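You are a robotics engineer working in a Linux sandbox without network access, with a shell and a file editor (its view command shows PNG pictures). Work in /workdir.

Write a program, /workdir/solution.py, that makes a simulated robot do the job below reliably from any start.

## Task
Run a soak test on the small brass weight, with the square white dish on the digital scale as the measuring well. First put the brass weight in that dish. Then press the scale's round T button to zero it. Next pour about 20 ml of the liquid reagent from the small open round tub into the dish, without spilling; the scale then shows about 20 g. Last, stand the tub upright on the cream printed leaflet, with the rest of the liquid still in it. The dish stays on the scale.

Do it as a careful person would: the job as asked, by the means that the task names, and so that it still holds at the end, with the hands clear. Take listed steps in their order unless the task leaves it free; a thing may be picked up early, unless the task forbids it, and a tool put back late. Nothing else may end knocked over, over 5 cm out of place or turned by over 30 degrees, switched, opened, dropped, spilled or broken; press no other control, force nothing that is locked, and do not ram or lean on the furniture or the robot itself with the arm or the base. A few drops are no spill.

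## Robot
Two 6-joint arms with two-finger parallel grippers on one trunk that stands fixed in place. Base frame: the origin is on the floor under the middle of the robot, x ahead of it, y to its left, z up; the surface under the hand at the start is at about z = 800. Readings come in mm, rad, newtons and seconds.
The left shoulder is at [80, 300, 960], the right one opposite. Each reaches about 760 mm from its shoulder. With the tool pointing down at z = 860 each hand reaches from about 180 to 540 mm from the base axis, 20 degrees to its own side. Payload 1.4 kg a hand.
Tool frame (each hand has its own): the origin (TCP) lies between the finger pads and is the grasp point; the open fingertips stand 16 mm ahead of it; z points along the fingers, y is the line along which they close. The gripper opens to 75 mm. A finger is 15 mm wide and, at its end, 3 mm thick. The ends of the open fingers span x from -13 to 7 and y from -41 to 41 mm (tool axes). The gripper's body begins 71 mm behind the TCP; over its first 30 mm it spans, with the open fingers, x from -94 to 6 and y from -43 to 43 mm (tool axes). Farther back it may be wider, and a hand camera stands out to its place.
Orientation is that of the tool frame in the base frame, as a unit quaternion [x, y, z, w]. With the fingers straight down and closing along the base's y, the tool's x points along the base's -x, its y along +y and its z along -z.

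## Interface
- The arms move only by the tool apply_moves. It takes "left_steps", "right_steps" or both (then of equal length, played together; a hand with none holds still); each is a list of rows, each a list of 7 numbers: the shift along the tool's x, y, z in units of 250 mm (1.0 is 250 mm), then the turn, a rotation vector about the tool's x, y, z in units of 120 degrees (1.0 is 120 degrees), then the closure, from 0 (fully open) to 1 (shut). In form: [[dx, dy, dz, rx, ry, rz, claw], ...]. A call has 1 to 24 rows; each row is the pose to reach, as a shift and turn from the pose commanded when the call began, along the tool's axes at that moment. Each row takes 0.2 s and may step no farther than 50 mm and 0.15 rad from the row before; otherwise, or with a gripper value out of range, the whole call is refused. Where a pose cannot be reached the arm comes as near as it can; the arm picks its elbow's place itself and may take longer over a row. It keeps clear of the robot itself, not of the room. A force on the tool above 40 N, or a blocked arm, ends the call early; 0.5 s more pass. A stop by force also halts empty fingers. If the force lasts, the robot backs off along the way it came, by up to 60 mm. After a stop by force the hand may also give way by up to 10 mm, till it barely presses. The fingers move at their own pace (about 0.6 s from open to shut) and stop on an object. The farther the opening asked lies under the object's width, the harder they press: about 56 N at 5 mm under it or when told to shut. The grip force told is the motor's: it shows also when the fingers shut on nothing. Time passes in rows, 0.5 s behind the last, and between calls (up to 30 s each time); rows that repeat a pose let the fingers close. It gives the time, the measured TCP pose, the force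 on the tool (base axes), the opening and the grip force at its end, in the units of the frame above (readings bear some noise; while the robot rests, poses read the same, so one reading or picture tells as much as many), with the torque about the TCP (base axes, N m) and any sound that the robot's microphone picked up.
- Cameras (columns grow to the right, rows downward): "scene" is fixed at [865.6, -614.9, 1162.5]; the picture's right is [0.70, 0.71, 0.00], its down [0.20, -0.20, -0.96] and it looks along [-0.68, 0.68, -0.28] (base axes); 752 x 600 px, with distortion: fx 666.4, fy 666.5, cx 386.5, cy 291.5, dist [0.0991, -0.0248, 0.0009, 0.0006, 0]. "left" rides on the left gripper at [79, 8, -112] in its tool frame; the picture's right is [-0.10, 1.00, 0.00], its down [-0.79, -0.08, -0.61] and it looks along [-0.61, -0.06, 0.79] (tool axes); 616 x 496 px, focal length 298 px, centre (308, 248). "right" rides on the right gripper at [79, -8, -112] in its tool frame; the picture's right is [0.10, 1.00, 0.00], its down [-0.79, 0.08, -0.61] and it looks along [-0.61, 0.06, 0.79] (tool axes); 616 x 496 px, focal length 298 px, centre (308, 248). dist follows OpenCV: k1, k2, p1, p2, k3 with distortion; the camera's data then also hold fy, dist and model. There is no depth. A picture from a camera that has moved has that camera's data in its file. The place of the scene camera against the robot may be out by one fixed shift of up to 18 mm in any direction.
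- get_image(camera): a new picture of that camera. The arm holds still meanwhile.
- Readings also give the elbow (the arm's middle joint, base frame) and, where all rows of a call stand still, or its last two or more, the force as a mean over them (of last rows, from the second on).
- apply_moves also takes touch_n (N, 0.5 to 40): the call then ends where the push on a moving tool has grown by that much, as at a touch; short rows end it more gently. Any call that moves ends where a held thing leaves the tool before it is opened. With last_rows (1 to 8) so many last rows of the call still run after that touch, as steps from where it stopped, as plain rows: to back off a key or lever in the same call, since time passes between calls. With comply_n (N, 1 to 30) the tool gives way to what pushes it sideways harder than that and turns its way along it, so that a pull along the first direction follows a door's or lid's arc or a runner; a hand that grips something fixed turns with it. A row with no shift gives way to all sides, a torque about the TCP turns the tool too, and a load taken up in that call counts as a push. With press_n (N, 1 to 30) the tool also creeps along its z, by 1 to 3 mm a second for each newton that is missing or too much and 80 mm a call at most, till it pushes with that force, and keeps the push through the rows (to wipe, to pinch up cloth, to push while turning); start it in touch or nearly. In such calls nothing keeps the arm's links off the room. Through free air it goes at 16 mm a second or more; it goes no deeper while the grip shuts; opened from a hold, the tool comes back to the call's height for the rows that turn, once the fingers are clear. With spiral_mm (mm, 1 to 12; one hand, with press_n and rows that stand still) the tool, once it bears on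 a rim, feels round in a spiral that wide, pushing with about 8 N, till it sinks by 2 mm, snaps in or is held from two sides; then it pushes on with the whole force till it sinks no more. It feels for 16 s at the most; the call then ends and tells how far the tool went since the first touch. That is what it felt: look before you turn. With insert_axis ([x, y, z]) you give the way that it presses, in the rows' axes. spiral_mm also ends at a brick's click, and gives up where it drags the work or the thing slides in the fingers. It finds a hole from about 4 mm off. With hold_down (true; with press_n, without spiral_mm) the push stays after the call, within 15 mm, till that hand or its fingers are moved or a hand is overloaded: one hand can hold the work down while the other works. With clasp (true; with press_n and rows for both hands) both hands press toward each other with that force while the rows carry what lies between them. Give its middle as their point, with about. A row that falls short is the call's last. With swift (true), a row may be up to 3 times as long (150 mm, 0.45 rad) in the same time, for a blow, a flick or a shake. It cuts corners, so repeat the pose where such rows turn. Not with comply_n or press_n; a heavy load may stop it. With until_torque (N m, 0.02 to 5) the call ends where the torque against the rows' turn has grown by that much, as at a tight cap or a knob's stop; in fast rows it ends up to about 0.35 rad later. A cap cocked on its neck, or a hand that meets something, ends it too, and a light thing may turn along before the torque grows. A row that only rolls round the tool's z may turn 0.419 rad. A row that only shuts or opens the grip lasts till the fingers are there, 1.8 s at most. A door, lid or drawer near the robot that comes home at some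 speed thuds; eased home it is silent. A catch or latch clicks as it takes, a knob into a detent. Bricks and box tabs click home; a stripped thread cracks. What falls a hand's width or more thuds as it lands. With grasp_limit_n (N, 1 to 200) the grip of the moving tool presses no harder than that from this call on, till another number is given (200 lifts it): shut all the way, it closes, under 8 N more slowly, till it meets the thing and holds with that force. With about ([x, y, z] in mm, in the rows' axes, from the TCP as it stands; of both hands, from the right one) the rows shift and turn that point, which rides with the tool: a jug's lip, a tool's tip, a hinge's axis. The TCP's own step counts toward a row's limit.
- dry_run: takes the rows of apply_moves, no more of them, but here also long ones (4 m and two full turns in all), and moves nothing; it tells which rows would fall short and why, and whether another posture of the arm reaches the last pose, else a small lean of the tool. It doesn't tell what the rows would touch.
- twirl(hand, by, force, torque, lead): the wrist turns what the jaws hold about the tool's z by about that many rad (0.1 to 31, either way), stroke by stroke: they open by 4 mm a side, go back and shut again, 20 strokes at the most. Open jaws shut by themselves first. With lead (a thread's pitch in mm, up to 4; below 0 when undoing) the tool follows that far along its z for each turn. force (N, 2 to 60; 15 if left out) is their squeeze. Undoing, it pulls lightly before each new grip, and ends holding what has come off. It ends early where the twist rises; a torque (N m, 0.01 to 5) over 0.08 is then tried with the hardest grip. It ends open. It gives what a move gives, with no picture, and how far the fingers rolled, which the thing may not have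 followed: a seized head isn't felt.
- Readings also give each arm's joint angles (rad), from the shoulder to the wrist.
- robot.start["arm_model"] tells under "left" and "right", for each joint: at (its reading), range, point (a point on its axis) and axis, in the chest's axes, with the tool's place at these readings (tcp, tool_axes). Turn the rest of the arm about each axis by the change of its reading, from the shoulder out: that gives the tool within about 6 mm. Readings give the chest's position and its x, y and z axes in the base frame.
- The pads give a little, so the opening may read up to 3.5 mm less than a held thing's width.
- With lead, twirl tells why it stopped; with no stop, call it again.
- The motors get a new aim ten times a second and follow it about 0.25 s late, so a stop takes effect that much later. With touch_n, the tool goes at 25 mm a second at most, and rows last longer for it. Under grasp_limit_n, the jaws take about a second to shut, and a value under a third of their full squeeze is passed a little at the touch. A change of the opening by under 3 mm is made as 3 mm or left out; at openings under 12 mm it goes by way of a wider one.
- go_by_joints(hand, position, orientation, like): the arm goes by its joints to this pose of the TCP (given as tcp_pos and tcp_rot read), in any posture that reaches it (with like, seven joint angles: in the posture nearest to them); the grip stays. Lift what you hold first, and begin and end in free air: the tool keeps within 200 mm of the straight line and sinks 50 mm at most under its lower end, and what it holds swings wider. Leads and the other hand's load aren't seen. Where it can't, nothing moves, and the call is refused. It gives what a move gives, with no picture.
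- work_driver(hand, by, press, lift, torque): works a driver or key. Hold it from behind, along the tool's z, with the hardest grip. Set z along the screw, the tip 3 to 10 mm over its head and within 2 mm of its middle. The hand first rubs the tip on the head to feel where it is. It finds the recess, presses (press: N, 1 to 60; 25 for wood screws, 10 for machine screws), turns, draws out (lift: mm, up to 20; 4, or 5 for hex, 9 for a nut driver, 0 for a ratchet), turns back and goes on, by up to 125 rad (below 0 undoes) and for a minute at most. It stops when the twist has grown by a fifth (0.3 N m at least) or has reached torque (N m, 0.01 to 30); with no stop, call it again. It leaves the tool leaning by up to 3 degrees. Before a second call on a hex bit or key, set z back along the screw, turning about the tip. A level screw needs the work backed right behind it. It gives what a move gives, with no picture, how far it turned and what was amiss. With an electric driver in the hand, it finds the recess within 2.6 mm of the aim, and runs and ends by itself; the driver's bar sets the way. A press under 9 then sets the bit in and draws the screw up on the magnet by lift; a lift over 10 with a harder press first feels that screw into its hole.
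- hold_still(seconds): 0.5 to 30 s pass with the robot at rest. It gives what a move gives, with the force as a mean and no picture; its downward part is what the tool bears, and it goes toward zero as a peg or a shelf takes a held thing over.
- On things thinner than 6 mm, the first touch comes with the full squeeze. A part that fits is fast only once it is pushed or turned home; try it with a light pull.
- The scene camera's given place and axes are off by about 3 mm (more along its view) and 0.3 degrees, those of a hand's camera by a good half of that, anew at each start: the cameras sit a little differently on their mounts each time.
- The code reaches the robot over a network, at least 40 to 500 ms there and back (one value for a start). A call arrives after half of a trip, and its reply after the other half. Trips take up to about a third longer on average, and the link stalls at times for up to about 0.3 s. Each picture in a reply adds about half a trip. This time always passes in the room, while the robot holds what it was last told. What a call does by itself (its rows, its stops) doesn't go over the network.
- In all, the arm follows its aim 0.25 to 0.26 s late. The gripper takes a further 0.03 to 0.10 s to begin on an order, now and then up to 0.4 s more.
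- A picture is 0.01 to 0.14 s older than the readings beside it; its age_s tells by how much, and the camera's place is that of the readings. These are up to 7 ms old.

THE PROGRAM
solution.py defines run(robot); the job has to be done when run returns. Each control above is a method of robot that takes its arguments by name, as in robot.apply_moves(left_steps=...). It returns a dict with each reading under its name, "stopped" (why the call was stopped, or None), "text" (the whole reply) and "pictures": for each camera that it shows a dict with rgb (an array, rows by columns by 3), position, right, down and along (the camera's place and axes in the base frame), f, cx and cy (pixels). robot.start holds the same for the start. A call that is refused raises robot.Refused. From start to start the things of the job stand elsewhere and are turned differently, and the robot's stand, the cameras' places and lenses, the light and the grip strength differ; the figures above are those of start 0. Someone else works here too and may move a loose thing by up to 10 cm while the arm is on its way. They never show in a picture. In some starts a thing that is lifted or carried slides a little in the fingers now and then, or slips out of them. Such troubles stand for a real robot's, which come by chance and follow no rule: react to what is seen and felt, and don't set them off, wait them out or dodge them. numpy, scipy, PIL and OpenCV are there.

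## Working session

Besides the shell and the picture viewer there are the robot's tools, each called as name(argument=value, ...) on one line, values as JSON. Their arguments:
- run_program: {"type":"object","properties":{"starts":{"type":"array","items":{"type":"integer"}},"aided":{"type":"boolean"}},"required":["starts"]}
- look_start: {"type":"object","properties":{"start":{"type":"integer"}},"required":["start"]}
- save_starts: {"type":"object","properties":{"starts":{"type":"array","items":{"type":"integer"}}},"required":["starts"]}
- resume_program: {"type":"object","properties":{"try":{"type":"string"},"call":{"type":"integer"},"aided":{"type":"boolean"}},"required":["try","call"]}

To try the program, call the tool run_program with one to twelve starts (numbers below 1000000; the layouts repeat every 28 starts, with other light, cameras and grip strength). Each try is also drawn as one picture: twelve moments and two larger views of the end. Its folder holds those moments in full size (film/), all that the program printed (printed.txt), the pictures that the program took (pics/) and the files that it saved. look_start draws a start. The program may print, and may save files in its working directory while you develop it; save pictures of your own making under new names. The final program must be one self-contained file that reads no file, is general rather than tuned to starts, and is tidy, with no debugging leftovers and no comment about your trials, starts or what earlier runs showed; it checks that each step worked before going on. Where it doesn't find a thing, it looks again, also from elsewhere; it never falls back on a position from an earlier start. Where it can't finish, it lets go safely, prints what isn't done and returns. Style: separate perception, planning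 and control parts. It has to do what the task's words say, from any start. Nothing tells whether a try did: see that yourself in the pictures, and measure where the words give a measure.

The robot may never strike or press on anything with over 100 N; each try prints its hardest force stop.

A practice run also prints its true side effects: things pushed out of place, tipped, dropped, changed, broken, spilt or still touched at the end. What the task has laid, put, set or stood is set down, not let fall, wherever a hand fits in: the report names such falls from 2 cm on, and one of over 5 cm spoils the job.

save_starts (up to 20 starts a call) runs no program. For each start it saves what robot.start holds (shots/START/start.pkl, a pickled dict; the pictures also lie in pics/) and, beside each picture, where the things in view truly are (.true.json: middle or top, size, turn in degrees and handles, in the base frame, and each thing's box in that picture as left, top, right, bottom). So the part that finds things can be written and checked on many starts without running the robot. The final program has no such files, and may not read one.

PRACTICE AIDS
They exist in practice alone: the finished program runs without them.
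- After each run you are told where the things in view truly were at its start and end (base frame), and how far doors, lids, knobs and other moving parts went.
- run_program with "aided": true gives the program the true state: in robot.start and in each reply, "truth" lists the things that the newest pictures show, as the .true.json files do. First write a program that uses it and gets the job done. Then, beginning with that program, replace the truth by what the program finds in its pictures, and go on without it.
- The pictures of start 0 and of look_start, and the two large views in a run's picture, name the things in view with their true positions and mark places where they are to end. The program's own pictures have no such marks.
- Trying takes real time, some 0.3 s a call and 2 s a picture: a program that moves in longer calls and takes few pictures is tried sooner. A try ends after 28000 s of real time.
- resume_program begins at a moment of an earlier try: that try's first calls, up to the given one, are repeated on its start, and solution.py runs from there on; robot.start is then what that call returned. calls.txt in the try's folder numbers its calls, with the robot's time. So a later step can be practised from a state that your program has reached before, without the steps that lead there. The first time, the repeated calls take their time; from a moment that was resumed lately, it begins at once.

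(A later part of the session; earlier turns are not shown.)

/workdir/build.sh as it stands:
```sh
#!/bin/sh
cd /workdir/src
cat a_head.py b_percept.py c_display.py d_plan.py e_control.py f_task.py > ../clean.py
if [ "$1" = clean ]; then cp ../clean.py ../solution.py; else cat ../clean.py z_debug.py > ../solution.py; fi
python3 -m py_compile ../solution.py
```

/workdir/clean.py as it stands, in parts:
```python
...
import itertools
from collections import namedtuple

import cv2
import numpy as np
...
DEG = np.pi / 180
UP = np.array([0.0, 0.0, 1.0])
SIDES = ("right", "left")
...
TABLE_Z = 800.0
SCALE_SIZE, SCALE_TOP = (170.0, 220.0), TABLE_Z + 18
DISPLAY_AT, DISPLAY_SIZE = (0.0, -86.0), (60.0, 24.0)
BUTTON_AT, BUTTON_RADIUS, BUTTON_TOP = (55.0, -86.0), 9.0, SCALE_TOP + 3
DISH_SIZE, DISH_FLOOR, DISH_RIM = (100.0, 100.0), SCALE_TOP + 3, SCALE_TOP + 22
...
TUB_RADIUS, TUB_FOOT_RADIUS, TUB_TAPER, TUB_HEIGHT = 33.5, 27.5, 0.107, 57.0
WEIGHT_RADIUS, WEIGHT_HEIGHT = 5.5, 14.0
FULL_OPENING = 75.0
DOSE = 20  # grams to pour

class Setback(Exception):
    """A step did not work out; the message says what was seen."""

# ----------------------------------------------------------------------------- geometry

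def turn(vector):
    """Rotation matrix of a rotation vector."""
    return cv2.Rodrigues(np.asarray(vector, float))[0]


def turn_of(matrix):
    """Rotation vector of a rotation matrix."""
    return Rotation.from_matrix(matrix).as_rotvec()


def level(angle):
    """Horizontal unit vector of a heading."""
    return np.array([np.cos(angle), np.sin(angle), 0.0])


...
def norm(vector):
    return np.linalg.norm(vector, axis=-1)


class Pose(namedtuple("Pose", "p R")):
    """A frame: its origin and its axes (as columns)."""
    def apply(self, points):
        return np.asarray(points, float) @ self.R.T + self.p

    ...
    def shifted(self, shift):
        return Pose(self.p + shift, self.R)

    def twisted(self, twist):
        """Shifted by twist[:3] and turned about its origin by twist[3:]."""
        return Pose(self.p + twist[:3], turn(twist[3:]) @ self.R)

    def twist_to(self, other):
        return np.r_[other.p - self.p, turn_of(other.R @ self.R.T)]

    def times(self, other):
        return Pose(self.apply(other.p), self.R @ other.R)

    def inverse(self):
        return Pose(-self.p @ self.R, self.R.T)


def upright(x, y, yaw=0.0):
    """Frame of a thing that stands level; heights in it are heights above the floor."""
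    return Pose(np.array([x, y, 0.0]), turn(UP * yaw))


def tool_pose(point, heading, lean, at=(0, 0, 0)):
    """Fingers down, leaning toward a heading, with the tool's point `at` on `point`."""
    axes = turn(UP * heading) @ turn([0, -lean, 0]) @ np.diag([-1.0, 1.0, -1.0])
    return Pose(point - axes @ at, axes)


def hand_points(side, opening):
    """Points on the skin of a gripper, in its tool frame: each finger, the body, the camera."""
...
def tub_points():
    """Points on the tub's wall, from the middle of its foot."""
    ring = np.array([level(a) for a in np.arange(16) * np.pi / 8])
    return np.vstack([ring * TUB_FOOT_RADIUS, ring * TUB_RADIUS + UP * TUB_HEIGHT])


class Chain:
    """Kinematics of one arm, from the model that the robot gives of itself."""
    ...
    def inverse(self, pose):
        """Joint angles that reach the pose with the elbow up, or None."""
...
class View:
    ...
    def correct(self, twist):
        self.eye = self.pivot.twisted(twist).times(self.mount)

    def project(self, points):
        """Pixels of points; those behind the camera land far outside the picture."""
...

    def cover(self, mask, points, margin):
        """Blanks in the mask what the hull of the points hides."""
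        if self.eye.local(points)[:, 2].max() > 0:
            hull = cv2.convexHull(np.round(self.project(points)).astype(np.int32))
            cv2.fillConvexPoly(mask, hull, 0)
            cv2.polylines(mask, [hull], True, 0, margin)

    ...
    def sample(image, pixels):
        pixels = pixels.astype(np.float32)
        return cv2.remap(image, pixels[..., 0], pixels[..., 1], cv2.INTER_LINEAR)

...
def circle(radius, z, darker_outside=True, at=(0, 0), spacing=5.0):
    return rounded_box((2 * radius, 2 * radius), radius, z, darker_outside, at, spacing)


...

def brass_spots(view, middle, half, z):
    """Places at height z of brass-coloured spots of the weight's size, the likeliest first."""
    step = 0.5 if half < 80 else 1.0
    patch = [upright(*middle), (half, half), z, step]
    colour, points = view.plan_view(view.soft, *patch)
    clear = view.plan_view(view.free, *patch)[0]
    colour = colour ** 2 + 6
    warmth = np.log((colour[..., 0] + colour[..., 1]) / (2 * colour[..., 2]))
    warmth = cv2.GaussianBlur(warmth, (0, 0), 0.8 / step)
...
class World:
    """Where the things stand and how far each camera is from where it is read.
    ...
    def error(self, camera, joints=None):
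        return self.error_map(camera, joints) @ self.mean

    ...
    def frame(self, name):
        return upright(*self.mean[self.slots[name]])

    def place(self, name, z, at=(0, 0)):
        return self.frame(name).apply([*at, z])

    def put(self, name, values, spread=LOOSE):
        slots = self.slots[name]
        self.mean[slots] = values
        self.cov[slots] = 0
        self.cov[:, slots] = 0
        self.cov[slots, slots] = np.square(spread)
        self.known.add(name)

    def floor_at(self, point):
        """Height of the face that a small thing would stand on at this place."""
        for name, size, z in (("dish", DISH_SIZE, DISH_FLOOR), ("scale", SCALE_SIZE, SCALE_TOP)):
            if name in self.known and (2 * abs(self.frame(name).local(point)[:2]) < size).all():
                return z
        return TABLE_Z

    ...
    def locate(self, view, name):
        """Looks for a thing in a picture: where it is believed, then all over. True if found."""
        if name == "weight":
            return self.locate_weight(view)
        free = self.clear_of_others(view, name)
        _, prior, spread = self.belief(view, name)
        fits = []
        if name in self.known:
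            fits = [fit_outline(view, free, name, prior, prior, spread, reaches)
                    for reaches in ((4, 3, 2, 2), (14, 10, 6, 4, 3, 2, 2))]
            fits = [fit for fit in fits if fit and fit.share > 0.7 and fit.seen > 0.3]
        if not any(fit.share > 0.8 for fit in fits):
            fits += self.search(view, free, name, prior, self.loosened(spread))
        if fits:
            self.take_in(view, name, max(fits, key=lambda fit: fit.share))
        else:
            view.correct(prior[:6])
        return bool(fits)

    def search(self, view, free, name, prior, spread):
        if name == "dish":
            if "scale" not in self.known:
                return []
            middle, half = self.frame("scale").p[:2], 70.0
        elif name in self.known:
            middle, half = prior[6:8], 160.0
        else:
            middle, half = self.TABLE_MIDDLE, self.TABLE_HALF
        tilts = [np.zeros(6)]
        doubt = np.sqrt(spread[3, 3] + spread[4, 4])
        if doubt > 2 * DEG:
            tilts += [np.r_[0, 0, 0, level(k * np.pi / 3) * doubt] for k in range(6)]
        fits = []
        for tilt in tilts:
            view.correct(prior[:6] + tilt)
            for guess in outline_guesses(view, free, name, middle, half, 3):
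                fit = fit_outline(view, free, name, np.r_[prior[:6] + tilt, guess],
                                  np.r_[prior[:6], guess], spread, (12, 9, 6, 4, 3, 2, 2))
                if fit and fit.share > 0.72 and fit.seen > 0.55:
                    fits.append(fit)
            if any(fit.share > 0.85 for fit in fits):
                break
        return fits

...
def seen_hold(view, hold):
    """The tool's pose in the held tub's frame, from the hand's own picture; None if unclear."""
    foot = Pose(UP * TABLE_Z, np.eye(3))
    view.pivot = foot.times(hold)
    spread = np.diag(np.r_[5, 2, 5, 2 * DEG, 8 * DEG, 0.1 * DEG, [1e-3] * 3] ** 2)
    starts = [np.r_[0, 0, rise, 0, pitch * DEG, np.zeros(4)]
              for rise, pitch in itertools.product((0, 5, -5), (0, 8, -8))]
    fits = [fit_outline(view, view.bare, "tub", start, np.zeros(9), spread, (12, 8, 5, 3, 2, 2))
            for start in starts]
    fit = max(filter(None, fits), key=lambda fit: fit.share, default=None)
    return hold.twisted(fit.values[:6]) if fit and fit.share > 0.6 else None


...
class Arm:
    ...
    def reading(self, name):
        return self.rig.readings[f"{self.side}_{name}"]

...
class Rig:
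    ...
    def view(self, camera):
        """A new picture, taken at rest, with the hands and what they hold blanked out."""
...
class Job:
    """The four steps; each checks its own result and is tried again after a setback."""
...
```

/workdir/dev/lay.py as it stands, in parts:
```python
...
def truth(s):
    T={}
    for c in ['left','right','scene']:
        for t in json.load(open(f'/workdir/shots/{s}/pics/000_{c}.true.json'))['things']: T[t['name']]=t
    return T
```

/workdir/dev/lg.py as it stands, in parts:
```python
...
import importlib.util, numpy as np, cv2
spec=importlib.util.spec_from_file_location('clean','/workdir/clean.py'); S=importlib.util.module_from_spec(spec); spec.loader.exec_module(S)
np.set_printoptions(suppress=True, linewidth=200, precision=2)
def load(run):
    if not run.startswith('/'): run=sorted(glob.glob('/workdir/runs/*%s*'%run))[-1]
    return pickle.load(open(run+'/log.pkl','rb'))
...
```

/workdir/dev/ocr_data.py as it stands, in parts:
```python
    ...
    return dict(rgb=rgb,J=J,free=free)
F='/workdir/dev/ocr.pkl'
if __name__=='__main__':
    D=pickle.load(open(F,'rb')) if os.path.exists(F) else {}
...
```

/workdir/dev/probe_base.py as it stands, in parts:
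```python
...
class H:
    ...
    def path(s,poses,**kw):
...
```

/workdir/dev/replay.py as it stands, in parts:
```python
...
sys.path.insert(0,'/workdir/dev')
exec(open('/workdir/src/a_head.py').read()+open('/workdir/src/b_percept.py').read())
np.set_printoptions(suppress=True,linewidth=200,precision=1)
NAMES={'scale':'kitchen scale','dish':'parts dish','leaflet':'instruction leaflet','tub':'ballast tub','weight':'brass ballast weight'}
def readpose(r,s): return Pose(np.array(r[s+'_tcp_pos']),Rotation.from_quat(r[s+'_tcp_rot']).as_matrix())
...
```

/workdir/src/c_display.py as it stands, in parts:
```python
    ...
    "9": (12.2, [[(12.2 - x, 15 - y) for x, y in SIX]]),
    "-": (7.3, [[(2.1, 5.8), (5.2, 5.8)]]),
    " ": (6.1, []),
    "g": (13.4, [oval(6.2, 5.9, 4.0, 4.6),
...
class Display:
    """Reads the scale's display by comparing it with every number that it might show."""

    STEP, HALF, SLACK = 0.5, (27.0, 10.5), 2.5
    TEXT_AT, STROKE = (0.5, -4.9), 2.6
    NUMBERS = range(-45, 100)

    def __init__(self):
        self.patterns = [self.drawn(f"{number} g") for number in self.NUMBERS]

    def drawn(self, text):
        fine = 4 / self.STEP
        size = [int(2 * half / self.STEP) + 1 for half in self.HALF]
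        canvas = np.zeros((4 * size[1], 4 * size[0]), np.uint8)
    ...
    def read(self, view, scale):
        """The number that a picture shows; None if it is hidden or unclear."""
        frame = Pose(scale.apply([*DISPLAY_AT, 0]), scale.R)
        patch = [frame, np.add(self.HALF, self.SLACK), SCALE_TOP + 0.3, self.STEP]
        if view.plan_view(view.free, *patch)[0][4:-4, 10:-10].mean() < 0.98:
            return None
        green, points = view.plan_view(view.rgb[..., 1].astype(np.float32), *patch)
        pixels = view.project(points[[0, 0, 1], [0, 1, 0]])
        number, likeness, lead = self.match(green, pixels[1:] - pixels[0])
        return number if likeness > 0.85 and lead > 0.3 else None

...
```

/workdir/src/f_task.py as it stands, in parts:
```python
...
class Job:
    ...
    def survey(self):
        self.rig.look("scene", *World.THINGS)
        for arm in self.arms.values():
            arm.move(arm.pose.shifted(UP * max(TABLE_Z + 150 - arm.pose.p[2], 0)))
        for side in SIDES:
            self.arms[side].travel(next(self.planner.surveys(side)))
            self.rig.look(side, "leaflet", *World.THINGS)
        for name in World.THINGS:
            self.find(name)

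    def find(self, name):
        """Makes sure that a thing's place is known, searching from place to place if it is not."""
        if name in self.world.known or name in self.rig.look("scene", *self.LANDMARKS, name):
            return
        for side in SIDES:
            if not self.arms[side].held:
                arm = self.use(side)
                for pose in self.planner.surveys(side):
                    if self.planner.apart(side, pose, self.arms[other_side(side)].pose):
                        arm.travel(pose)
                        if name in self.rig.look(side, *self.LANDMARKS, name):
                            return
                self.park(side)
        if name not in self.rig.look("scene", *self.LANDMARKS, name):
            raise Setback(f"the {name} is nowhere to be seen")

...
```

```bash
cd /workdir && python3 - <<'E'
import re
def sub(path, old, new, count=1):
    s=open(path).read(); assert old in s, (path, old); open(path,'w').write(s.replace(old,new,count))
A='src/a_head.py'; B='src/b_percept.py'; C='src/c_display.py'; D='src/d_plan.py'
sub(A,'FULL_OPENING = 75.0\n','FULL_OPENING, GRIP_FORCE = 75.0, 15.0\n')
sub(A,'''# ----------------------------------------------------------------------------- geometry

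''','''# ----------------------------------------------------------------------------- geometry

def other_side(side):
    return "left" if side == "right" else "right"


''')
sub(C,'NUMBERS = range(-45, 100)','NUMBERS = range(100)')
sub(C,'''    "-": (7.3, [[(2.1, 5.8), (5.2, 5.8)]]),\n''','')
sub(B,'view.bare','view.free')
sub(B,'''def brass_spots(''','''def lacks_button(view, scale):
    """Whether the picture shows the place of the scale's button, and no dark disc there."""
    rings = [view.project(scale.apply(circle(radius, z, at=BUTTON_AT, spacing=2)[None, :, :3]))
             for radius, z in ((6, BUTTON_TOP), (15, SCALE_TOP))]
    inside, outside = (np.median(view.sample(view.soft, ring)) for ring in rings)
    return view.sample(view.free, rings[0]).all() and inside > 0.85 * outside


def brass_spots(''')
sub(B,'''                if fit and fit.share > 0.72 and fit.seen > 0.55:
                    fits.append(fit)
''','''                if (fit and fit.share > 0.72 and fit.seen > 0.55
                        and not (name == "scale" and lacks_button(view, upright(*fit.values[6:])))):
                    fits.append(fit)
''')
sub(B,'''        if not any(fit.share > 0.8 for fit in fits):
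            fits += self.search''','''        view.correct(prior[:6])
        in_sight = name not in self.known or view.overlooks(self.place(name, SCALE_TOP))
        if in_sight and not any(fit.share > 0.8 for fit in fits):
            fits += self.search''')
sub(B,'''    def cover(self, mask''','''    def overlooks(self, point):
        """Whether a point is in the picture or nearly so, and seen from well above."""
        ray = point - self.eye.p
        return (-ray[2] > 0.25 * norm(ray)
                and (abs(self.project(point) - self.centre) < self.centre + 60).all())

    def cover(self, mask''')
E
cat > src/d_plan.py <<'E'
# ----------------------------------------------------------------------------- planning

WEIGHT_GRIP = np.array([-2.0, 0.0, 10.5])  # tool point that goes on the weight's middle
TUB_GRIP = np.array([-3.0, 0.0, 2.0])      # tool point that goes on the tub's axis...
TUB_GRIP_HEIGHT = 31.0                     # ...this high above its foot
FINGERTIP = np.array([3.0, 0.0, 16.0])
WEIGHT_OPENING = 40.0
TUB_STANDOFFS = (85.0, 50.0, 0.0)
STEEPEST_POUR = 80 * DEG
ARMS_APART = 135.0  # least distance between the middle lines of the two arms

# Where the tub's lip hangs, the heading of the hand, and the way that the tub tips from that.
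Pour = namedtuple("Pour", "spot heading aside")


def hand_skin(side, opening):
    """The gripper's points, with more between them so that nothing fits through."""
    return np.vstack([np.unique((part[:, None] + part).reshape(-1, 3) / 2, axis=0)
                      for part in hand_points(side, opening)])


def lowest_gap(points, z):
    return points[:, 2].min() - z


def line_between(start, end, shares):
    twist = start.twist_to(end)
    return [start.twisted(twist * share) for share in shares]


def roomiest(options, enough, what):
    """Of (room, pose) pairs, the first pose with enough room, or else the one with the most."""
    tight = []
    for room, pose in options:
        if room >= enough:
            return pose
        tight.append((room, pose))
    if not tight:
        raise Setback(f"the hand cannot get at {what}")
    return max(tight, key=lambda option: option[0])[1]


def next_tilt_step(tilt, poured):
    """How much farther to tip the tub: briskly till it runs, then by less and less."""
    if poured == 0:
        return (8 if tilt < 20 * DEG else 3) * DEG
    grams_per_degree = 2.6
    return np.clip(0.7 * (DOSE - 1 - poured) / grams_per_degree, 0.4, 3) * DEG


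class Planner:
    """Chooses poses that an arm can reach with room around the hand. Moves nothing."""

    def __init__(self, world):
        self.world, self.chains = world, world.chains

    def joints_for(self, side, pose):
        """Joint readings at which the tool truly has this pose, or None."""
        joints = None
        for _ in range(2):
            joints = self.chains[side].inverse(pose.twisted(-self.world.error(side, joints)))
            if joints is None:
                break
        return joints

    def reaches(self, side, *poses):
        return all(self.joints_for(side, pose) is not None for pose in poses)

    def nearer_side(self, point):
        return sorted(SIDES, key=lambda side: self.chains[side].radius(point))

    # -- keeping clear

    def obstacles(self, points, ignore=()):
        """For each standing thing: how far the points are beside it, and the height of its top."""
        for name, size, top in (("scale", SCALE_SIZE, BUTTON_TOP), ("dish", DISH_SIZE, DISH_RIM),
                                ("tub", None, TABLE_Z + TUB_HEIGHT)):
            if name in self.world.known and name not in ignore:
                local = abs(self.world.frame(name).local(points)[:, :2])
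                yield (norm(local) - TUB_RADIUS if size is None
                       else (local - np.divide(size, 2)).max(1)), top

    def room(self, points, ignore=()):
        """Least distance from the points to the table and to what stands on it."""
        gaps = [np.maximum(beside, points[:, 2] - top).min()
                for beside, top in self.obstacles(points, ignore)]
        return min(gaps + [np.inf if "table" in ignore else lowest_gap(points, TABLE_Z)])

    def spine(self, side, pose):
        """Points along the middle of an arm, from its fingers to its elbow."""
        hand = pose.apply([[0, 0, 0], [-20, 0, -45], [-44, 0, -85], [55, 0, -105],
                           [-70, 0, -166], [-44, 0, -240]])
        shoulder, link = self.chains[side].points[1], 260.0
        span = hand[-1] - shoulder
        rise = np.cross(span, np.cross(UP, span))
        rise *= np.sqrt(max(link ** 2 - span @ span / 4, 0)) / norm(rise)
        return np.vstack([hand, np.linspace(shoulder + span / 2 + rise, hand[-1], 4, False)])

    def arms_gap(self, side, pose, other_pose):
        return norm(self.spine(side, pose)[:, None] - self.spine(other_side(side), other_pose)).min()

    def route(self, side, start, end, skin, margin, other_pose):
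        """Poses to pass on the way to `end`: straight if there is room, else over the top."""
        needed = min(margin, *(self.room(pose.apply(skin)) - 1 for pose in (start, end)))
        apart = min(ARMS_APART - 20, self.arms_gap(side, start, other_pose) - 10)
        lowest = min(start.p[2], end.p[2])
        for height in (0, 15, 30, 45, 60, 80, 100, 130):
            stops = [start] + [pose.shifted(UP * (lowest + height - pose.p[2]))
                               for pose in (start, end) if pose.p[2] < lowest + height - 1] + [end]
            passed = [pose for leg in zip(stops, stops[1:])
                      for pose in line_between(*leg, np.linspace(0, 1, 15))]
            if (all(self.room(pose.apply(skin)) >= needed
                    and self.arms_gap(side, pose, other_pose) >= apart for pose in passed)
                    and self.reaches(side, *stops[1:-1])):
                return stops[1:]
        raise Setback(f"there is no free way for the {side} hand")

    def overhead(self, side, inward, radius, height, lean):
        """A pose high over the table, given from the arm's base; its angles are in degrees."""
        heading = inward * DEG * (1 if side == "right" else -1)
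        point = self.chains[side].points[0] + level(heading) * radius
        return tool_pose(np.r_[point[:2], TABLE_Z + height], heading, lean * DEG)

    def rest(self, side):
        return self.overhead(side, -10, 250, 250, 12)

    # -- looking

    def surveys(self, side):
        """Poses that between them show all the table within an arm's reach."""
        return [self.overhead(side, *place) for place in (
            (18, 290, 290, 23), (0, 230, 220, 6), (40, 300, 280, 26),
            (35, 230, 220, 6), (-15, 290, 290, 23), (-30, 230, 220, 6))]

    def viewpoints(self, side, target, distances, elevations, swings=(0,)):
        """Poses whose camera sees the target in the part of its picture that the fingers leave."""
        skin = hand_skin(side, FULL_OPENING)
        for swing, distance, elevation in itertools.product(swings, distances, elevations):
            heading = self.chains[side].azimuth(target) + swing * DEG
            back = UP * np.sin(elevation * DEG) - level(heading) * np.cos(elevation * DEG)
            pose = tool_pose(target + back * distance, heading, (77 - elevation) * DEG,
                             hand_points(side, 0)[3].mean(0))
            if self.room(pose.apply(skin)) > 30 and self.reaches(side, pose):
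                yield pose

    def display_viewpoints(self, side, others):
        """Poses that see the display past the other arm in any of its poses, and keep off it."""
        scale, eye = self.world.frame("scale"), hand_points(side, 0)[3].mean(0)
        target = scale.apply([*DISPLAY_AT, SCALE_TOP])
        busy = np.vstack([self.spine(other_side(side), pose) for pose in others])
        for elevation, swing in itertools.product((42, 55, 66), (30, 0, 50, -25)):
            for pose in self.viewpoints(side, target, (240, 290, 340), [elevation],
                                        [swing if side == "right" else -swing]):
                sight = np.linspace(target, pose.apply(eye), 12)[1:]
                if (norm(self.spine(side, pose)[:, None] - busy).min() > ARMS_APART
                        and norm(sight[:, None] - busy).min() > 55
                        and self.room(sight, ("scale", "table")) > 5):
                    yield pose
                    break

    # -- the weight and the button

    def weight_pose(self, side, point, lean, ignore, what):
        """A grip pose for the weight at a point, with room for the open fingers."""
        skin = hand_skin(side, WEIGHT_OPENING)

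        def options():
            for swing in (0, 20, -20, 40, -40, 60, -60):
                heading = self.chains[side].azimuth(point) + swing * DEG
                pose = tool_pose(point, heading, lean, WEIGHT_GRIP)
                room = self.room(pose.apply(skin), ignore)
                if room > 2 and self.reaches(side, pose.shifted(UP * 45), pose):
                    yield room, pose

        return roomiest(options(), 12, what)

    def weight_pick(self, side, lean):
        point = self.world.place("weight", 0)
        floor = self.world.floor_at(point)
        ignore = ("table",) if floor == TABLE_Z else ("table", "scale")
        point = point + UP * (floor + WEIGHT_HEIGHT / 2)
        return self.weight_pose(side, point, lean, ignore, "the weight")

    def weight_drop(self, side, lean):
        middle = self.world.place("dish", DISH_FLOOR + WEIGHT_HEIGHT / 2)
        point = middle - level(self.chains[side].azimuth(middle)) * 8
        return self.weight_pose(side, point, lean, ("scale", "dish"), "the dish")

    def weight_hand(self):
        """The hand and the lean that serve both to take the weight and to set it in the dish."""
        for side in self.nearer_side(self.world.place("weight", 0)):
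            for lean in np.arange(15, 51, 5) * DEG:
                with suppress(Setback):
                    self.weight_drop(side, lean - 3 * DEG)
                    self.weight_pick(side, lean)
                    return side, lean
        raise Setback("no hand reaches both the weight and the dish")

    def button_press(self, side):
        point = self.world.place("scale", BUTTON_TOP, BUTTON_AT)
        skin = hand_skin(side, 0)
        for lean, swing in itertools.product(np.arange(15, 51, 5), (0, 25, -25)):
            heading = self.chains[side].azimuth(point) + swing * DEG
            pose = tool_pose(point, heading, lean * DEG, FINGERTIP)
            if (self.room(pose.apply(skin), ("scale",)) > 10
                    and self.reaches(side, pose.shifted(UP * 50), pose)):
                return pose
        raise Setback("the button is out of reach")

    # -- the tub; `hold` is the tool's pose in the frame of the tub's foot

    def tub_stance(self, side, foot, hold):
        """A frame for the standing tub at which the open hand has room to come and go."""
        skin = hand_skin(side, FULL_OPENING)

        def options():
            for swing in (0, 12, -12, 25, -25, 40, -40):
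                tub = Pose(foot, turn(UP * (self.chains[side].azimuth(foot) + swing * DEG)))
                grip = tub.times(hold)
                poses = [grip.shifted(-grip.R[:, 2] * standoff) for standoff in TUB_STANDOFFS]
                room = min(self.room(pose.apply(skin), ("tub", "table")) for pose in poses)
                if room > 3 and self.reaches(side, *poses, grip.shifted(UP * 60)):
                    yield room, tub

        return roomiest(options(), 12, "the tub")

    def leaflet_stance(self, side, hold):
        middle = self.world.place("leaflet", TABLE_Z)
        for nearer in (0, 15, 30):
            with suppress(Setback):
                foot = middle - level(self.chains[side].azimuth(middle)) * nearer
                tub = self.tub_stance(side, foot, hold)
                if self.room(tub.apply(tub_points()), ("tub", "table")) > 8:
                    return tub
        raise Setback("the leaflet is out of reach")

    def pour_pose(self, side, pour, hold, tilt):
        """The tool's pose with the tub tipped over its lip, as low over the dish as is safe."""
        axes = turn(level(pour.heading + pour.aside + np.pi / 2) * tilt) @ turn(UP * pour.heading)
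        lip = level(pour.aside) * TUB_RADIUS + UP * TUB_HEIGHT
        tub = Pose(np.r_[pour.spot, DISH_RIM + 25] - axes @ lip, axes)
        points = np.vstack([tub.apply(tub_points()),
                            tub.times(hold).apply(hand_skin(side, 2 * TUB_RADIUS))])
        lift = max([(top + 16 - np.maximum(beside - 15, 0) - points[:, 2]).max()
                    for beside, top in self.obstacles(points, ("tub",))] + [0])
        return tub.shifted(UP * lift).times(hold)

    def pour(self, side, hold):
        """A way to tip the tub so that the stream passes ahead of the lower finger."""
        middle = self.world.place("dish", 0)
        azimuth = self.chains[side].azimuth(middle)
        inward = 1 if side == "right" else -1
        for steepest in (STEEPEST_POUR, STEEPEST_POUR - 12 * DEG):
            for aside, nearer, swing in itertools.product((62, 70, 78, 86), (6, 20), (0, -15, -30)):
                heading, aside = azimuth + inward * swing * DEG, inward * aside * DEG
                spot = middle - level(azimuth) * nearer - level(heading + aside) * 6
                pour = Pour(spot[:2], heading, aside)
                if all(self.reaches(side, self.pour_pose(side, pour, hold, share * steepest))
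                       for share in (1, 0.7, 0.35, 0)):
                    return pour
        raise Setback("the hand cannot tip the tub over the dish")

    def tub_hand(self, to_pour):
        """The hand and the hold that serve to take the tub, to pour and to set it down."""
        foot = self.world.place("tub", TABLE_Z)
        for side in self.nearer_side(self.world.place("leaflet", 0)):
            for lean in (55, 50, 58, 44):
                hold = tool_pose(UP * TUB_GRIP_HEIGHT, 0, lean * DEG, TUB_GRIP)
                with suppress(Setback):
                    self.tub_stance(side, foot, hold)
                    self.leaflet_stance(side, hold)
                    if to_pour:
                        self.pour(side, hold)
                    return side, hold
        raise Setback("no hand reaches the tub, the dish and the leaflet")


E
python3 - <<'E'
def sub(path, old, new, count=1):
    s=open(path).read(); assert old in s, (path, old); open(path,'w').write(s.replace(old,new,count))
sub('/workdir/src/a_head.py','from collections import namedtuple\n','from collections import namedtuple\nfrom contextlib import suppress\n')
sub('/workdir/src/f_task.py','next(self.planner.surveys(side))','self.planner.surveys(side)[0]')
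sub('/workdir/src/f_task.py','''                    if self.planner.apart(side, pose, self.arms[other_side(side)].pose):
''','''                    if self.planner.arms_gap(side, pose, self.arms[other_side(side)].pose) > ARMS_APART:
''')
E
cat > dev/plan_test.py <<'E'
import sys,pickle,time
sys.path.insert(0,'/workdir/dev'); from lay import truth
exec(open('/workdir/clean.py').read())
np.set_printoptions(suppress=True,linewidth=200,precision=0)
def world(s):
    st=pickle.load(open(f'/workdir/shots/{s}/start.pkl','rb')); T=truth(s); W=World({x:Chain(st,x) for x in SIDES}); P=Planner(W)
    d=T['parts dish']['centre']; W.put('dish',(d[0],d[1],0)); W.put('scale',(d[0]-20,d[1],0)); W.put('leaflet',(d[0]+120,d[1]+240,.1))
    W.put('tub',(*T['ballast tub']['centre'][:2],0)); W.put('weight',(*T['brass ballast weight']['centre'][:2],0))
    return W,P,d
if __name__=='__main__':
  for s in range(28):
    W,P,d=world(s); t=time.time()
    try:
        side,lean=P.weight_hand(); b=P.button_press('right'); ts,hold=P.tub_hand(True); pour=P.pour(ts,hold)
        others=[P.pour_pose(ts,pour,hold,a) for a in (0,.6,1.2)]
        V=list(P.display_viewpoints(other_side(ts),others))
        gap=min(P.arms_gap(ts,p,P.rest(other_side(ts))) for p in others+[P.tub_stance(ts,W.place('tub',TABLE_Z),hold).times(hold)])
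        lipz=[P.pour_pose(ts,pour,hold,a*DEG).apply(hold.local(level(pour.aside)*33.5+UP*57))[2] for a in (0,45,60,75)]
        print(s,d[:2],side,round(lean/DEG),'button',round(np.arccos(-b.R[2,2])/DEG),ts,round(np.arccos(-hold.R[2,2])/DEG),'pour',pour.spot-d[:2],round((pour.heading-W.chains[ts].azimuth(np.array(d)))/DEG),round(pour.aside/DEG),np.array(lipz),'leaf',P.leaflet_stance(ts,hold).p[:2]-W.place('leaflet',0)[:2],len(V),'gap %.0f'%gap,'%.1fs'%(time.time()-t))
    except Setback as e: print(s,e)
  print([P.reaches(x,p) for x in SIDES for p in P.surveys(x)+[P.rest(x)]], P.arms_gap('right',P.surveys('right')[0],P.surveys('left')[0]))
E
./build.sh; python3 dev/plan_test.py
```

```text
0 [470.0, -150.0] right 15 button 15 left 55 pour [-11.  20.] 0 -62 [913. 892. 878. 869.] leaf [0. 0.] 1 gap 175 1.0s
1 [570.0, -150.0] right 20 button 25 left 55 pour [-2.  9.] 0 -78 [913. 892. 879. 873.] leaf [0. 0.] 1 gap 207 1.6s
2 [470.0, -100.0] right 15 button 15 left 55 pour [-3. 10.] 0 -62 [913. 892. 879. 869.] leaf [0. 0.] 1 gap 207 1.0s
3 [520.0, -150.0] right 15 button 15 left 55 pour [-2. 10.] 0 -70 [913. 892. 879. 870.] leaf [0. 0.] 1 gap 182 1.0s
4 [570.0, 0.0] right 35 button 30 left 55 pour [-5.  9.] 0 -62 [913. 892. 879. 869.] leaf [0. 0.] 0 gap 284 1.4s
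5 [520.0, -150.0] right 15 button 15 left 55 pour [-2. 10.] 0 -70 [913. 892. 879. 870.] leaf [0. 0.] 1 gap 182 1.1s
6 [570.0, -150.0] right 20 button 25 left 55 pour [-2.  9.] 0 -78 [913. 892. 879. 873.] leaf [0. 0.] 1 gap 207 1.5s
7 [520.0, -150.0] right 15 button 15 left 55 pour [-2. 10.] 0 -70 [913. 892. 879. 870.] leaf [0. 0.] 1 gap 182 1.0s
8 [520.0, -50.0] right 20 button 20 left 55 pour [-4. 10.] 0 -62 [913. 892. 879. 869.] leaf [0. 0.] 1 gap 239 1.1s
9 [520.0, -50.0] right 20 button 20 left 55 pour [-4. 10.] 0 -62 [913. 892. 879. 869.] leaf [0. 0.] 1 gap 239 1.0s
10 [470.0, -200.0] right 15 button 15 left 55 pour [-10.  21.] 0 -70 [913. 892. 879. 870.] leaf [0. 0.] 2 gap 151 1.1s
11 [520.0, -150.0] right 15 button 15 left 55 pour [-2. 10.] 0 -70 [913. 892. 879. 870.] leaf [0. 0.] 1 gap 182 0.9s
12 [570.0, -150.0] right 20 button 25 left 55 pour [-2.  9.] 0 -78 [913. 892. 879. 873.] leaf [0. 0.] 1 gap 207 1.4s
13 [470.0, -200.0] right 15 button 15 left 55 pour [-10.  21.] 0 -70 [913. 892. 879. 870.] leaf [0. 0.] 2 gap 151 0.8s
14 [520.0, -150.0] right 15 button 15 left 55 pour [-2. 10.] 0 -70 [913. 892. 879. 870.] leaf [0. 0.] 1 gap 182 0.6s
15 [520.0, -200.0] right 15 button 15 left 55 pour [-1.  9.] 0 -78 [913. 892. 879. 876.] leaf [0. 0.] 2 gap 171 0.8s
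16 [520.0, -150.0] right 15 button 15 left 55 pour [-2. 10.] 0 -70 [913. 892. 879. 870.] leaf [0. 0.] 1 gap 182 0.7s
17 [570.0, -200.0] right 20 button 25 left 58 pour [-10.  19.] 0 -86 [913. 892. 881. 885.] leaf [0. 0.] 4 gap 211 2.6s
18 [520.0, -150.0] right 15 button 15 left 55 pour [-2. 10.] 0 -70 [913. 892. 879. 870.] leaf [0. 0.] 1 gap 182 0.9s
19 [520.0, -100.0] right 15 button 15 left 55 pour [-14.  19.] 0 -62 [913. 892. 878. 869.] leaf [0. 0.] 1 gap 208 0.7s
20 [470.0, -200.0] right 15 button 15 left 55 pour [-10.  21.] 0 -70 [913. 892. 879. 870.] leaf [0. 0.] 2 gap 151 1.2s
21 [520.0, -150.0] right 15 button 15 left 55 pour [-2. 10.] 0 -70 [913. 892. 879. 870.] leaf [0. 0.] 1 gap 182 1.1s
22 [520.0, -200.0] right 15 button 15 left 55 pour [-1.  9.] 0 -78 [913. 892. 879. 876.] leaf [0. 0.] 2 gap 171 1.3s
23 [520.0, -150.0] right 15 button 15 left 55 pour [-2. 10.] 0 -70 [913. 892. 879. 870.] leaf [0. 0.] 1 gap 182 1.1s
24 [520.0, -150.0] right 15 button 15 left 55 pour [-2. 10.] 0 -70 [913. 892. 879. 870.] leaf [0. 0.] 1 gap 182 1.1s
25 [520.0, -150.0] right 15 button 15 left 55 pour [-2. 10.] 0 -70 [913. 892. 879. 870.] leaf [0. 0.] 1 gap 182 1.1s
26 [520.0, -150.0] right 15 button 15 left 55 pour [-2. 10.] 0 -70 [913. 892. 879. 870.] leaf [0. 0.] 1 gap 182 1.1s
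27 [520.0, -50.0] right 20 button 20 left 55 pour [-4. 10.] 0 -62 [913. 892. 879. 869.] leaf [0. 0.] 1 gap 239 0.9s
[True, True, True, True, True, True, True, True, True, True, True, True, True, True] 416.2646336867079
```

```bash
cd /workdir && cat > /tmp/t.py <<'E'
import sys; sys.path.insert(0,'/workdir/dev')
from plan_test import *
for s in (0,4,20):
    W,P,d=world(s); ts,hold=P.tub_hand(True); pour=P.pour(ts,hold); others=[P.pour_pose(ts,pour,hold,a) for a in (0,.6,1.2)]
    side='right'; target=W.place('scale',SCALE_TOP,DISPLAY_AT); busy=np.vstack([P.spine('left',p) for p in others]); eye=hand_points(side,0)[3].mean(0)
    print('layout',s)
    for el in (30,36,42,55,66):
        row=[]
        for sw in (50,30,15,0,-15,-30):
            c=''
            for dist in (240,290,340,390):
                ps=list(P.viewpoints(side,target,[dist],[el],[sw]))
                if not ps: c+='r'; continue
                p=ps[0]; sight=np.linspace(target,p.apply(eye),12)[1:]
                c+= 'a' if norm(P.spine(side,p)[:,None]-busy).min()<ARMS_APART else 's' if norm(sight[:,None]-busy).min()<55 else 'o' if P.room(sight,('scale','table'))<5 else '+'
            row.append(c)
        print(el,row)
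E
python3 /tmp/t.py
```

```text
layout 0
30 ['++++', 'aa++', 'aaa+', 'aaaa', 'aaaa', 'aaaa']
36 ['a+++', 'aa++', 'aaa+', 'aaaa', 'aaaa', 'aaaa']
42 ['a+++', 'aaa+', 'aaaa', 'aaaa', 'aaaa', 'aaaa']
55 ['aaar', 'aaaa', 'aaaa', 'aaaa', 'aaaa', 'aaaa']
66 ['aarr', 'aaar', 'aaar', 'aaar', 'aaar', 'aaar']
layout 4
30 ['aa++', 'aa++', 'aaaa', 'aaaa', 'aaaa', 'aaaa']
36 ['aa++', 'aaa+', 'aaaa', 'aaaa', 'aaaa', 'aaaa']
42 ['aaa+', 'aaa+', 'aaaa', 'aaaa', 'aaaa', 'aaaa']
55 ['rrrr', 'aaar', 'aaaa', 'aaaa', 'aaaa', 'rarr']
66 ['rrrr', 'rrrr', 'rrrr', 'rrrr', 'rrrr', 'rrrr']
layout 20
30 ['++++', 'a+++', 'aaa+', 'aaaa', 'aaaa', 'aaaa']
36 ['++++', 'aa++', 'aaa+', 'aaaa', 'aaaa', 'aaaa']
42 ['a+++', 'aaa+', 'aaaa', 'aaaa', 'aaaa', 'aaaa']
55 ['a++r', 'aaa+', 'aaaa', 'aaaa', 'aaaa', 'aaaa']
66 ['aarr', 'aaar', 'aaar', 'aaar', 'aaar', 'aaar']
```

```bash
cd /workdir && python3 - <<'E'
def sub(path, old, new, count=1):
    s=open(path).read(); assert old in s, (path, old); open(path,'w').write(s.replace(old,new,count))
sub('/workdir/src/d_plan.py','itertools.product((42, 55, 66), (30, 0, 50, -25))','itertools.product((38, 30, 48), (50, 30, 65, 10))')
sub('/workdir/src/d_plan.py','(240, 290, 340), [elevation]','(260, 310, 370), [elevation]')
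E
cat > src/z_debug.py <<'E'


# ---- development only
import pickle as _pk, traceback as _tb, time as _tm, builtins as _bi
np.set_printoptions(suppress=True, linewidth=200, precision=1)
_LOG = []; _F = open('debug.txt', 'w'); _J = {}
def _d(*a): _bi.print(*a, file=_F, flush=True)
def print(*a): _d('PRINT', *a); _bi.print(*a)
def _wrap(cls, name, after):
    f = getattr(cls, name)
    def g(self, *a, **k):
        r = f(self, *a, **k); after(self, r, *a, **k); return r
    setattr(cls, name, g)
def _mv(s, r, target, *a, **k):
    t = s.pose.twist_to(target); _d('%.1f' % s.rig.readings['clock'], 'move', s.side, target.p, 'left', t[:3], t[3:] / DEG, 'w', s.width, 'q3 %.2f' % s.joints[2], 'F', s.reading('force'))
_wrap(Arm, 'move', _mv)
_wrap(Arm, 'lower_onto', lambda s, r, *a, **k: _d('   lower', np.array(a), 'left %.1f' % r, s.reading('force')))
_wrap(Arm, 'grip', lambda s, r, *a, **k: _d('   grip', s.width, s.reading('finger_force')))
def _ti(s, r, view, name, fit): _d('   saw', view.camera, name, '%.2f/%.2f' % (fit.share, fit.seen), s.frame(name).p[:2], 'err', s.error(view.camera)[:3], s.error(view.camera)[3:] / DEG)
_wrap(World, 'take_in', _ti)
def _rd(s, r, patch, steps):
    _d('   read', r[0], '%.2f %.2f' % r[1:]); _LOG.append(('ink', '?', r, None))
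_wrap(Display, 'match', _rd)
def _vw(s, r, cam, **k):
    _d('  view', cam, len(_LOG)); _LOG.append(('view', cam, {k: v for k, v in s.readings.items() if k not in ('pictures', 'text')}, dict(s.world.__dict__, mean=s.world.mean.copy(), cov=s.world.cov.copy(), known=set(s.world.known), joints=dict(s.world.joints), chains=None), cv2.imencode('.png', r.rgb)[1], cv2.imencode('.png', r.free)[1], tuple(r.pivot), tuple(r.mount), r.focal, r.centre, r.lens))
_wrap(Rig, 'view', _vw)
def _cl(s, r, control, **k):
    if s.readings.get('stopped'): _d('   STOP', s.readings['stopped'][:150])
    if s.readings.get('sound'): _d('   SOUND', s.readings['sound'])
_wrap(Rig, 'call', _cl)
def _sh(s, r, arm): _d('   hold', s.hold.p, turn_of(s.hold.R @ tool_pose(UP, 0, 55 * DEG).R.T) / DEG)
_wrap(Job, 'see_hold', _sh)
_wrap(Planner, 'pour', lambda s, r, *a: _d('   pour', r and (r.spot, r.heading / DEG, r.aside / DEG)))
_wrap(Planner, 'weight_hand', lambda s, r, *a: _d('   weight hand', r[0], r[1] / DEG))
_nts = next_tilt_step
def next_tilt_step(tilt, poured, *a): _d('   TILT %.1f' % (tilt / DEG), poured); return _nts(tilt, poured, *a)
def run(robot):
    try: Job(robot).run()
    except Exception: _d(_tb.format_exc()); print(_tb.format_exc()[-600:])
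    _pk.dump((_LOG, {k: v for k, v in robot.start.items() if k != 'pictures'}), open('log.pkl', 'wb'))
E
./build.sh; python3 dev/plan_test.py | awk '{print $1, $(NF-3), $(NF-1)}' | tr '\n' ';'; python3 -m pyflakes clean.py 2>&1 | head
```

```text
0 8 175;1 8 207;2 8 207;3 8 182;4 5 284;5 8 182;6 8 207;7 8 182;8 7 239;9 7 239;10 9 151;11 8 182;12 8 207;13 9 151;14 8 182;15 9 171;16 8 182;17 11 211;18 8 182;19 8 208;20 9 151;21 8 182;22 9 171;23 8 182;24 8 182;25 8 182;26 8 182;27 7 239;[True, True, True];
python3.13: No module named pyflakes
```

run_program(starts=[132,129])

```text
start 132: the program ran to its end; ended at 483 s after 325 calls; force stops 0; side effects: parts dish was pushed out of place; picture: runs/011_start132/film.png
truly, at the start (base frame, mm): brass ballast weight middle [464.0, -419.0, 807.0], turned 175.0 degrees; parts dish middle [470.0, -200.0, 829.0], turned 0.0 degrees; kitchen scale tare button middle [505.0, -286.0, 819.0], slid to -0.0 (shut 0.0, open 2.0); ballast tub middle [278.0, -117.0, 829.0], turned 136.0 degrees; instruction leaflet middle [590.0, 40.0, 800.0], its own corners [[478.0, 104.0, 800.0], [493.0, -46.0, 800.0], [702.0, -24.0, 800.0], [687.0, 126.0, 800.0]], 100% lying open; charger plug middle [510.0, -781.0, 805.0], turned 0.0 degrees; pod motor middle [564.0, -514.0, 823.0], turned 0.0 degrees; toothed track middle [560.0, -515.0, 802.0], slid to -0.0 (shut -130.0, open 140.0); sponge middle [690.0, 510.0, 876.0]; sticky tab middle [777.0, 172.0, 801.0], turned 8.0 degrees; release card middle [780.0, 150.0, 800.0], turned 8.0 degrees; sticky tab middle [783.0, 128.0, 801.0], turned 8.0 degrees
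truly, at the end (base frame, mm): brass ballast weight middle [319.0, -178.0, 814.0], turned -158.0 degrees; parts dish middle [359.0, -179.0, 827.0], turned -3.0 degrees; kitchen scale tare button middle [505.0, -286.0, 819.0], slid to -0.0 (shut 0.0, open 2.0); ballast tub middle [277.0, -117.0, 829.0], turned 129.0 degrees; instruction leaflet middle [590.0, 40.0, 800.0], its own corners [[478.0, 104.0, 800.0], [493.0, -46.0, 800.0], [702.0, -24.0, 800.0], [687.0, 126.0, 800.0]], 100% lying open; kitchen scale middle [450.0, -200.0, 809.0], turned 0.0 degrees; pod motor middle [564.0, -514.0, 823.0], turned 0.0 degrees; toothed track middle [560.0, -515.0, 802.0], slid to -0.0 (shut -130.0, open 140.0)
truly, parts that move: kitchen scale tare button slides from 0 (shut) to 2 (open) mm: -0 at the start, -0 to 2 on the way, -0 at the end; toothed track slides from -130 (shut) to 140 (open) mm: -0 at the start, -0 to -0 on the way, -0 at the end; tail left key slides from 0 (shut) to 2 (open) mm: -0 at the start, -0 to -0 on the way, -0 at the end; tail right key slides from 0 (shut) to 2 (open) mm: -0 at the start, -0 to -0 on the way, -0 at the end; battery lid turns from 0 (shut) to 105 (open) degrees: -0 at the start, -0 to -0 on the way, -0 at the end; rocker arm turns from 0 (shut) to 35 (open) degrees: -0 at the start, -0 to -0 on the way, -0 at the end; climb key slides from 0 (shut) to 2 (open) mm: -0 at the start, -0 to -0 on the way, -0 at the end; channel switch slides from 0 (shut) to 8 (open) mm: 8 at the start, 8 to 8 on the way, 8 at the end
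Trying to pour 20 g into the dish: the display cannot be followed.
Trying to pour 20 g into the dish: the display cannot be read.
Trying to pour 20 g into the dish: the display cannot be read.
Trying to pour 20 g into the dish: the display cannot be read.
Trying to pour 20 g into the dish: the display cannot be read.
Trying to pour 20 g into the dish: the display cannot be read.
Trying to pour 20 g into the dish: the display cannot be read.
Trying to pour 20 g into the dish: the display cannot be read.
Trying to clear the hands: the left hand has not got where it was sent.
Not done: pour 20 g into the dish; stand the tub on the leaflet.

start 129: the program ran to its end; ended at 265 s after 172 calls; force stops 0; side effects: none; picture: runs/011_start129/film.png
truly, at the start (base frame, mm): brass ballast weight middle [330.0, -399.0, 807.0], turned -51.0 degrees; parts dish middle [570.0, -200.0, 829.0], turned 0.0 degrees; kitchen scale tare button middle [605.0, -286.0, 819.0], slid to -0.0 (shut 0.0, open 2.0); ballast tub middle [504.0, -25.0, 829.0], turned -91.0 degrees; instruction leaflet middle [690.0, 40.0, 800.0], its own corners [[578.0, 104.0, 800.0], [593.0, -46.0, 800.0], [802.0, -24.0, 800.0], [787.0, 126.0, 800.0]], 100% lying open; kitchen scale middle [550.0, -200.0, 809.0], turned 0.0 degrees; pod power switch middle [657.0, -506.0, 843.0], slid to 0.0 (shut 0.0, open 6.0); pod motor middle [664.0, -514.0, 823.0], turned 0.0 degrees; toothed track middle [660.0, -515.0, 802.0], slid to -0.0 (shut -130.0, open 140.0); tail lead middle [784.0, -496.0, 804.0]; sponge middle [790.0, 510.0, 876.0]
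truly, at the end (base frame, mm): brass ballast weight middle [557.0, -200.0, 829.0], turned -19.0 degrees; parts dish middle [570.0, -199.0, 829.0], turned 0.0 degrees; kitchen scale tare button middle [605.0, -286.0, 819.0], slid to -0.0 (shut 0.0, open 2.0); ballast tub middle [509.0, -26.0, 829.0], turned -91.0 degrees; instruction leaflet middle [690.0, 40.0, 800.0], its own corners [[578.0, 104.0, 800.0], [593.0, -46.0, 800.0], [802.0, -24.0, 800.0], [787.0, 126.0, 800.0]], 100% lying open; kitchen scale middle [550.0, -200.0, 809.0], turned 0.0 degrees
truly, parts that move: kitchen scale tare button slides from 0 (shut) to 2 (open) mm: -0 at the start, -0 to 2 on the way, -0 at the end; pod power switch slides from 0 (shut) to 6 (open) mm: 0 at the start, 0 to 0 on the way, 0 at the end; toothed track slides from -130 (shut) to 140 (open) mm: -0 at the start, -0 to -0 on the way, -0 at the end; tail left key slides from 0 (shut) to 2 (open) mm: -0 at the start, -0 to -0 on the way, -0 at the end; battery lid turns from 0 (shut) to 105 (open) degrees: -0 at the start, -0 to -0 on the way, -0 at the end; tail right key slides from 0 (shut) to 2 (open) mm: -0 at the start, -0 to -0 on the way, -0 at the end; channel switch slides from 0 (shut) to 8 (open) mm: 8 at the start, 8 to 8 on the way, 8 at the end; remote power switch slides from 0 (shut) to 8 (open) mm: 0 at the start, 0 to 0 on the way, 0 at the end
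Trying to stand the tub on the leaflet: the leaflet is out of reach.
Trying to stand the tub on the leaflet: the leaflet is out of reach.
Trying to stand the tub on the leaflet: the leaflet is out of reach.
Trying to stand the tub on the leaflet: the leaflet is out of reach.
Trying to stand the tub on the leaflet: the leaflet is out of reach.
Trying to stand the tub on the leaflet: the leaflet is out of reach.
Trying to stand the tub on the leaflet: the leaflet is out of reach.
Trying to stand the tub on the leaflet: the leaflet is out of reach.
Not done: stand the tub on the leaflet.
```

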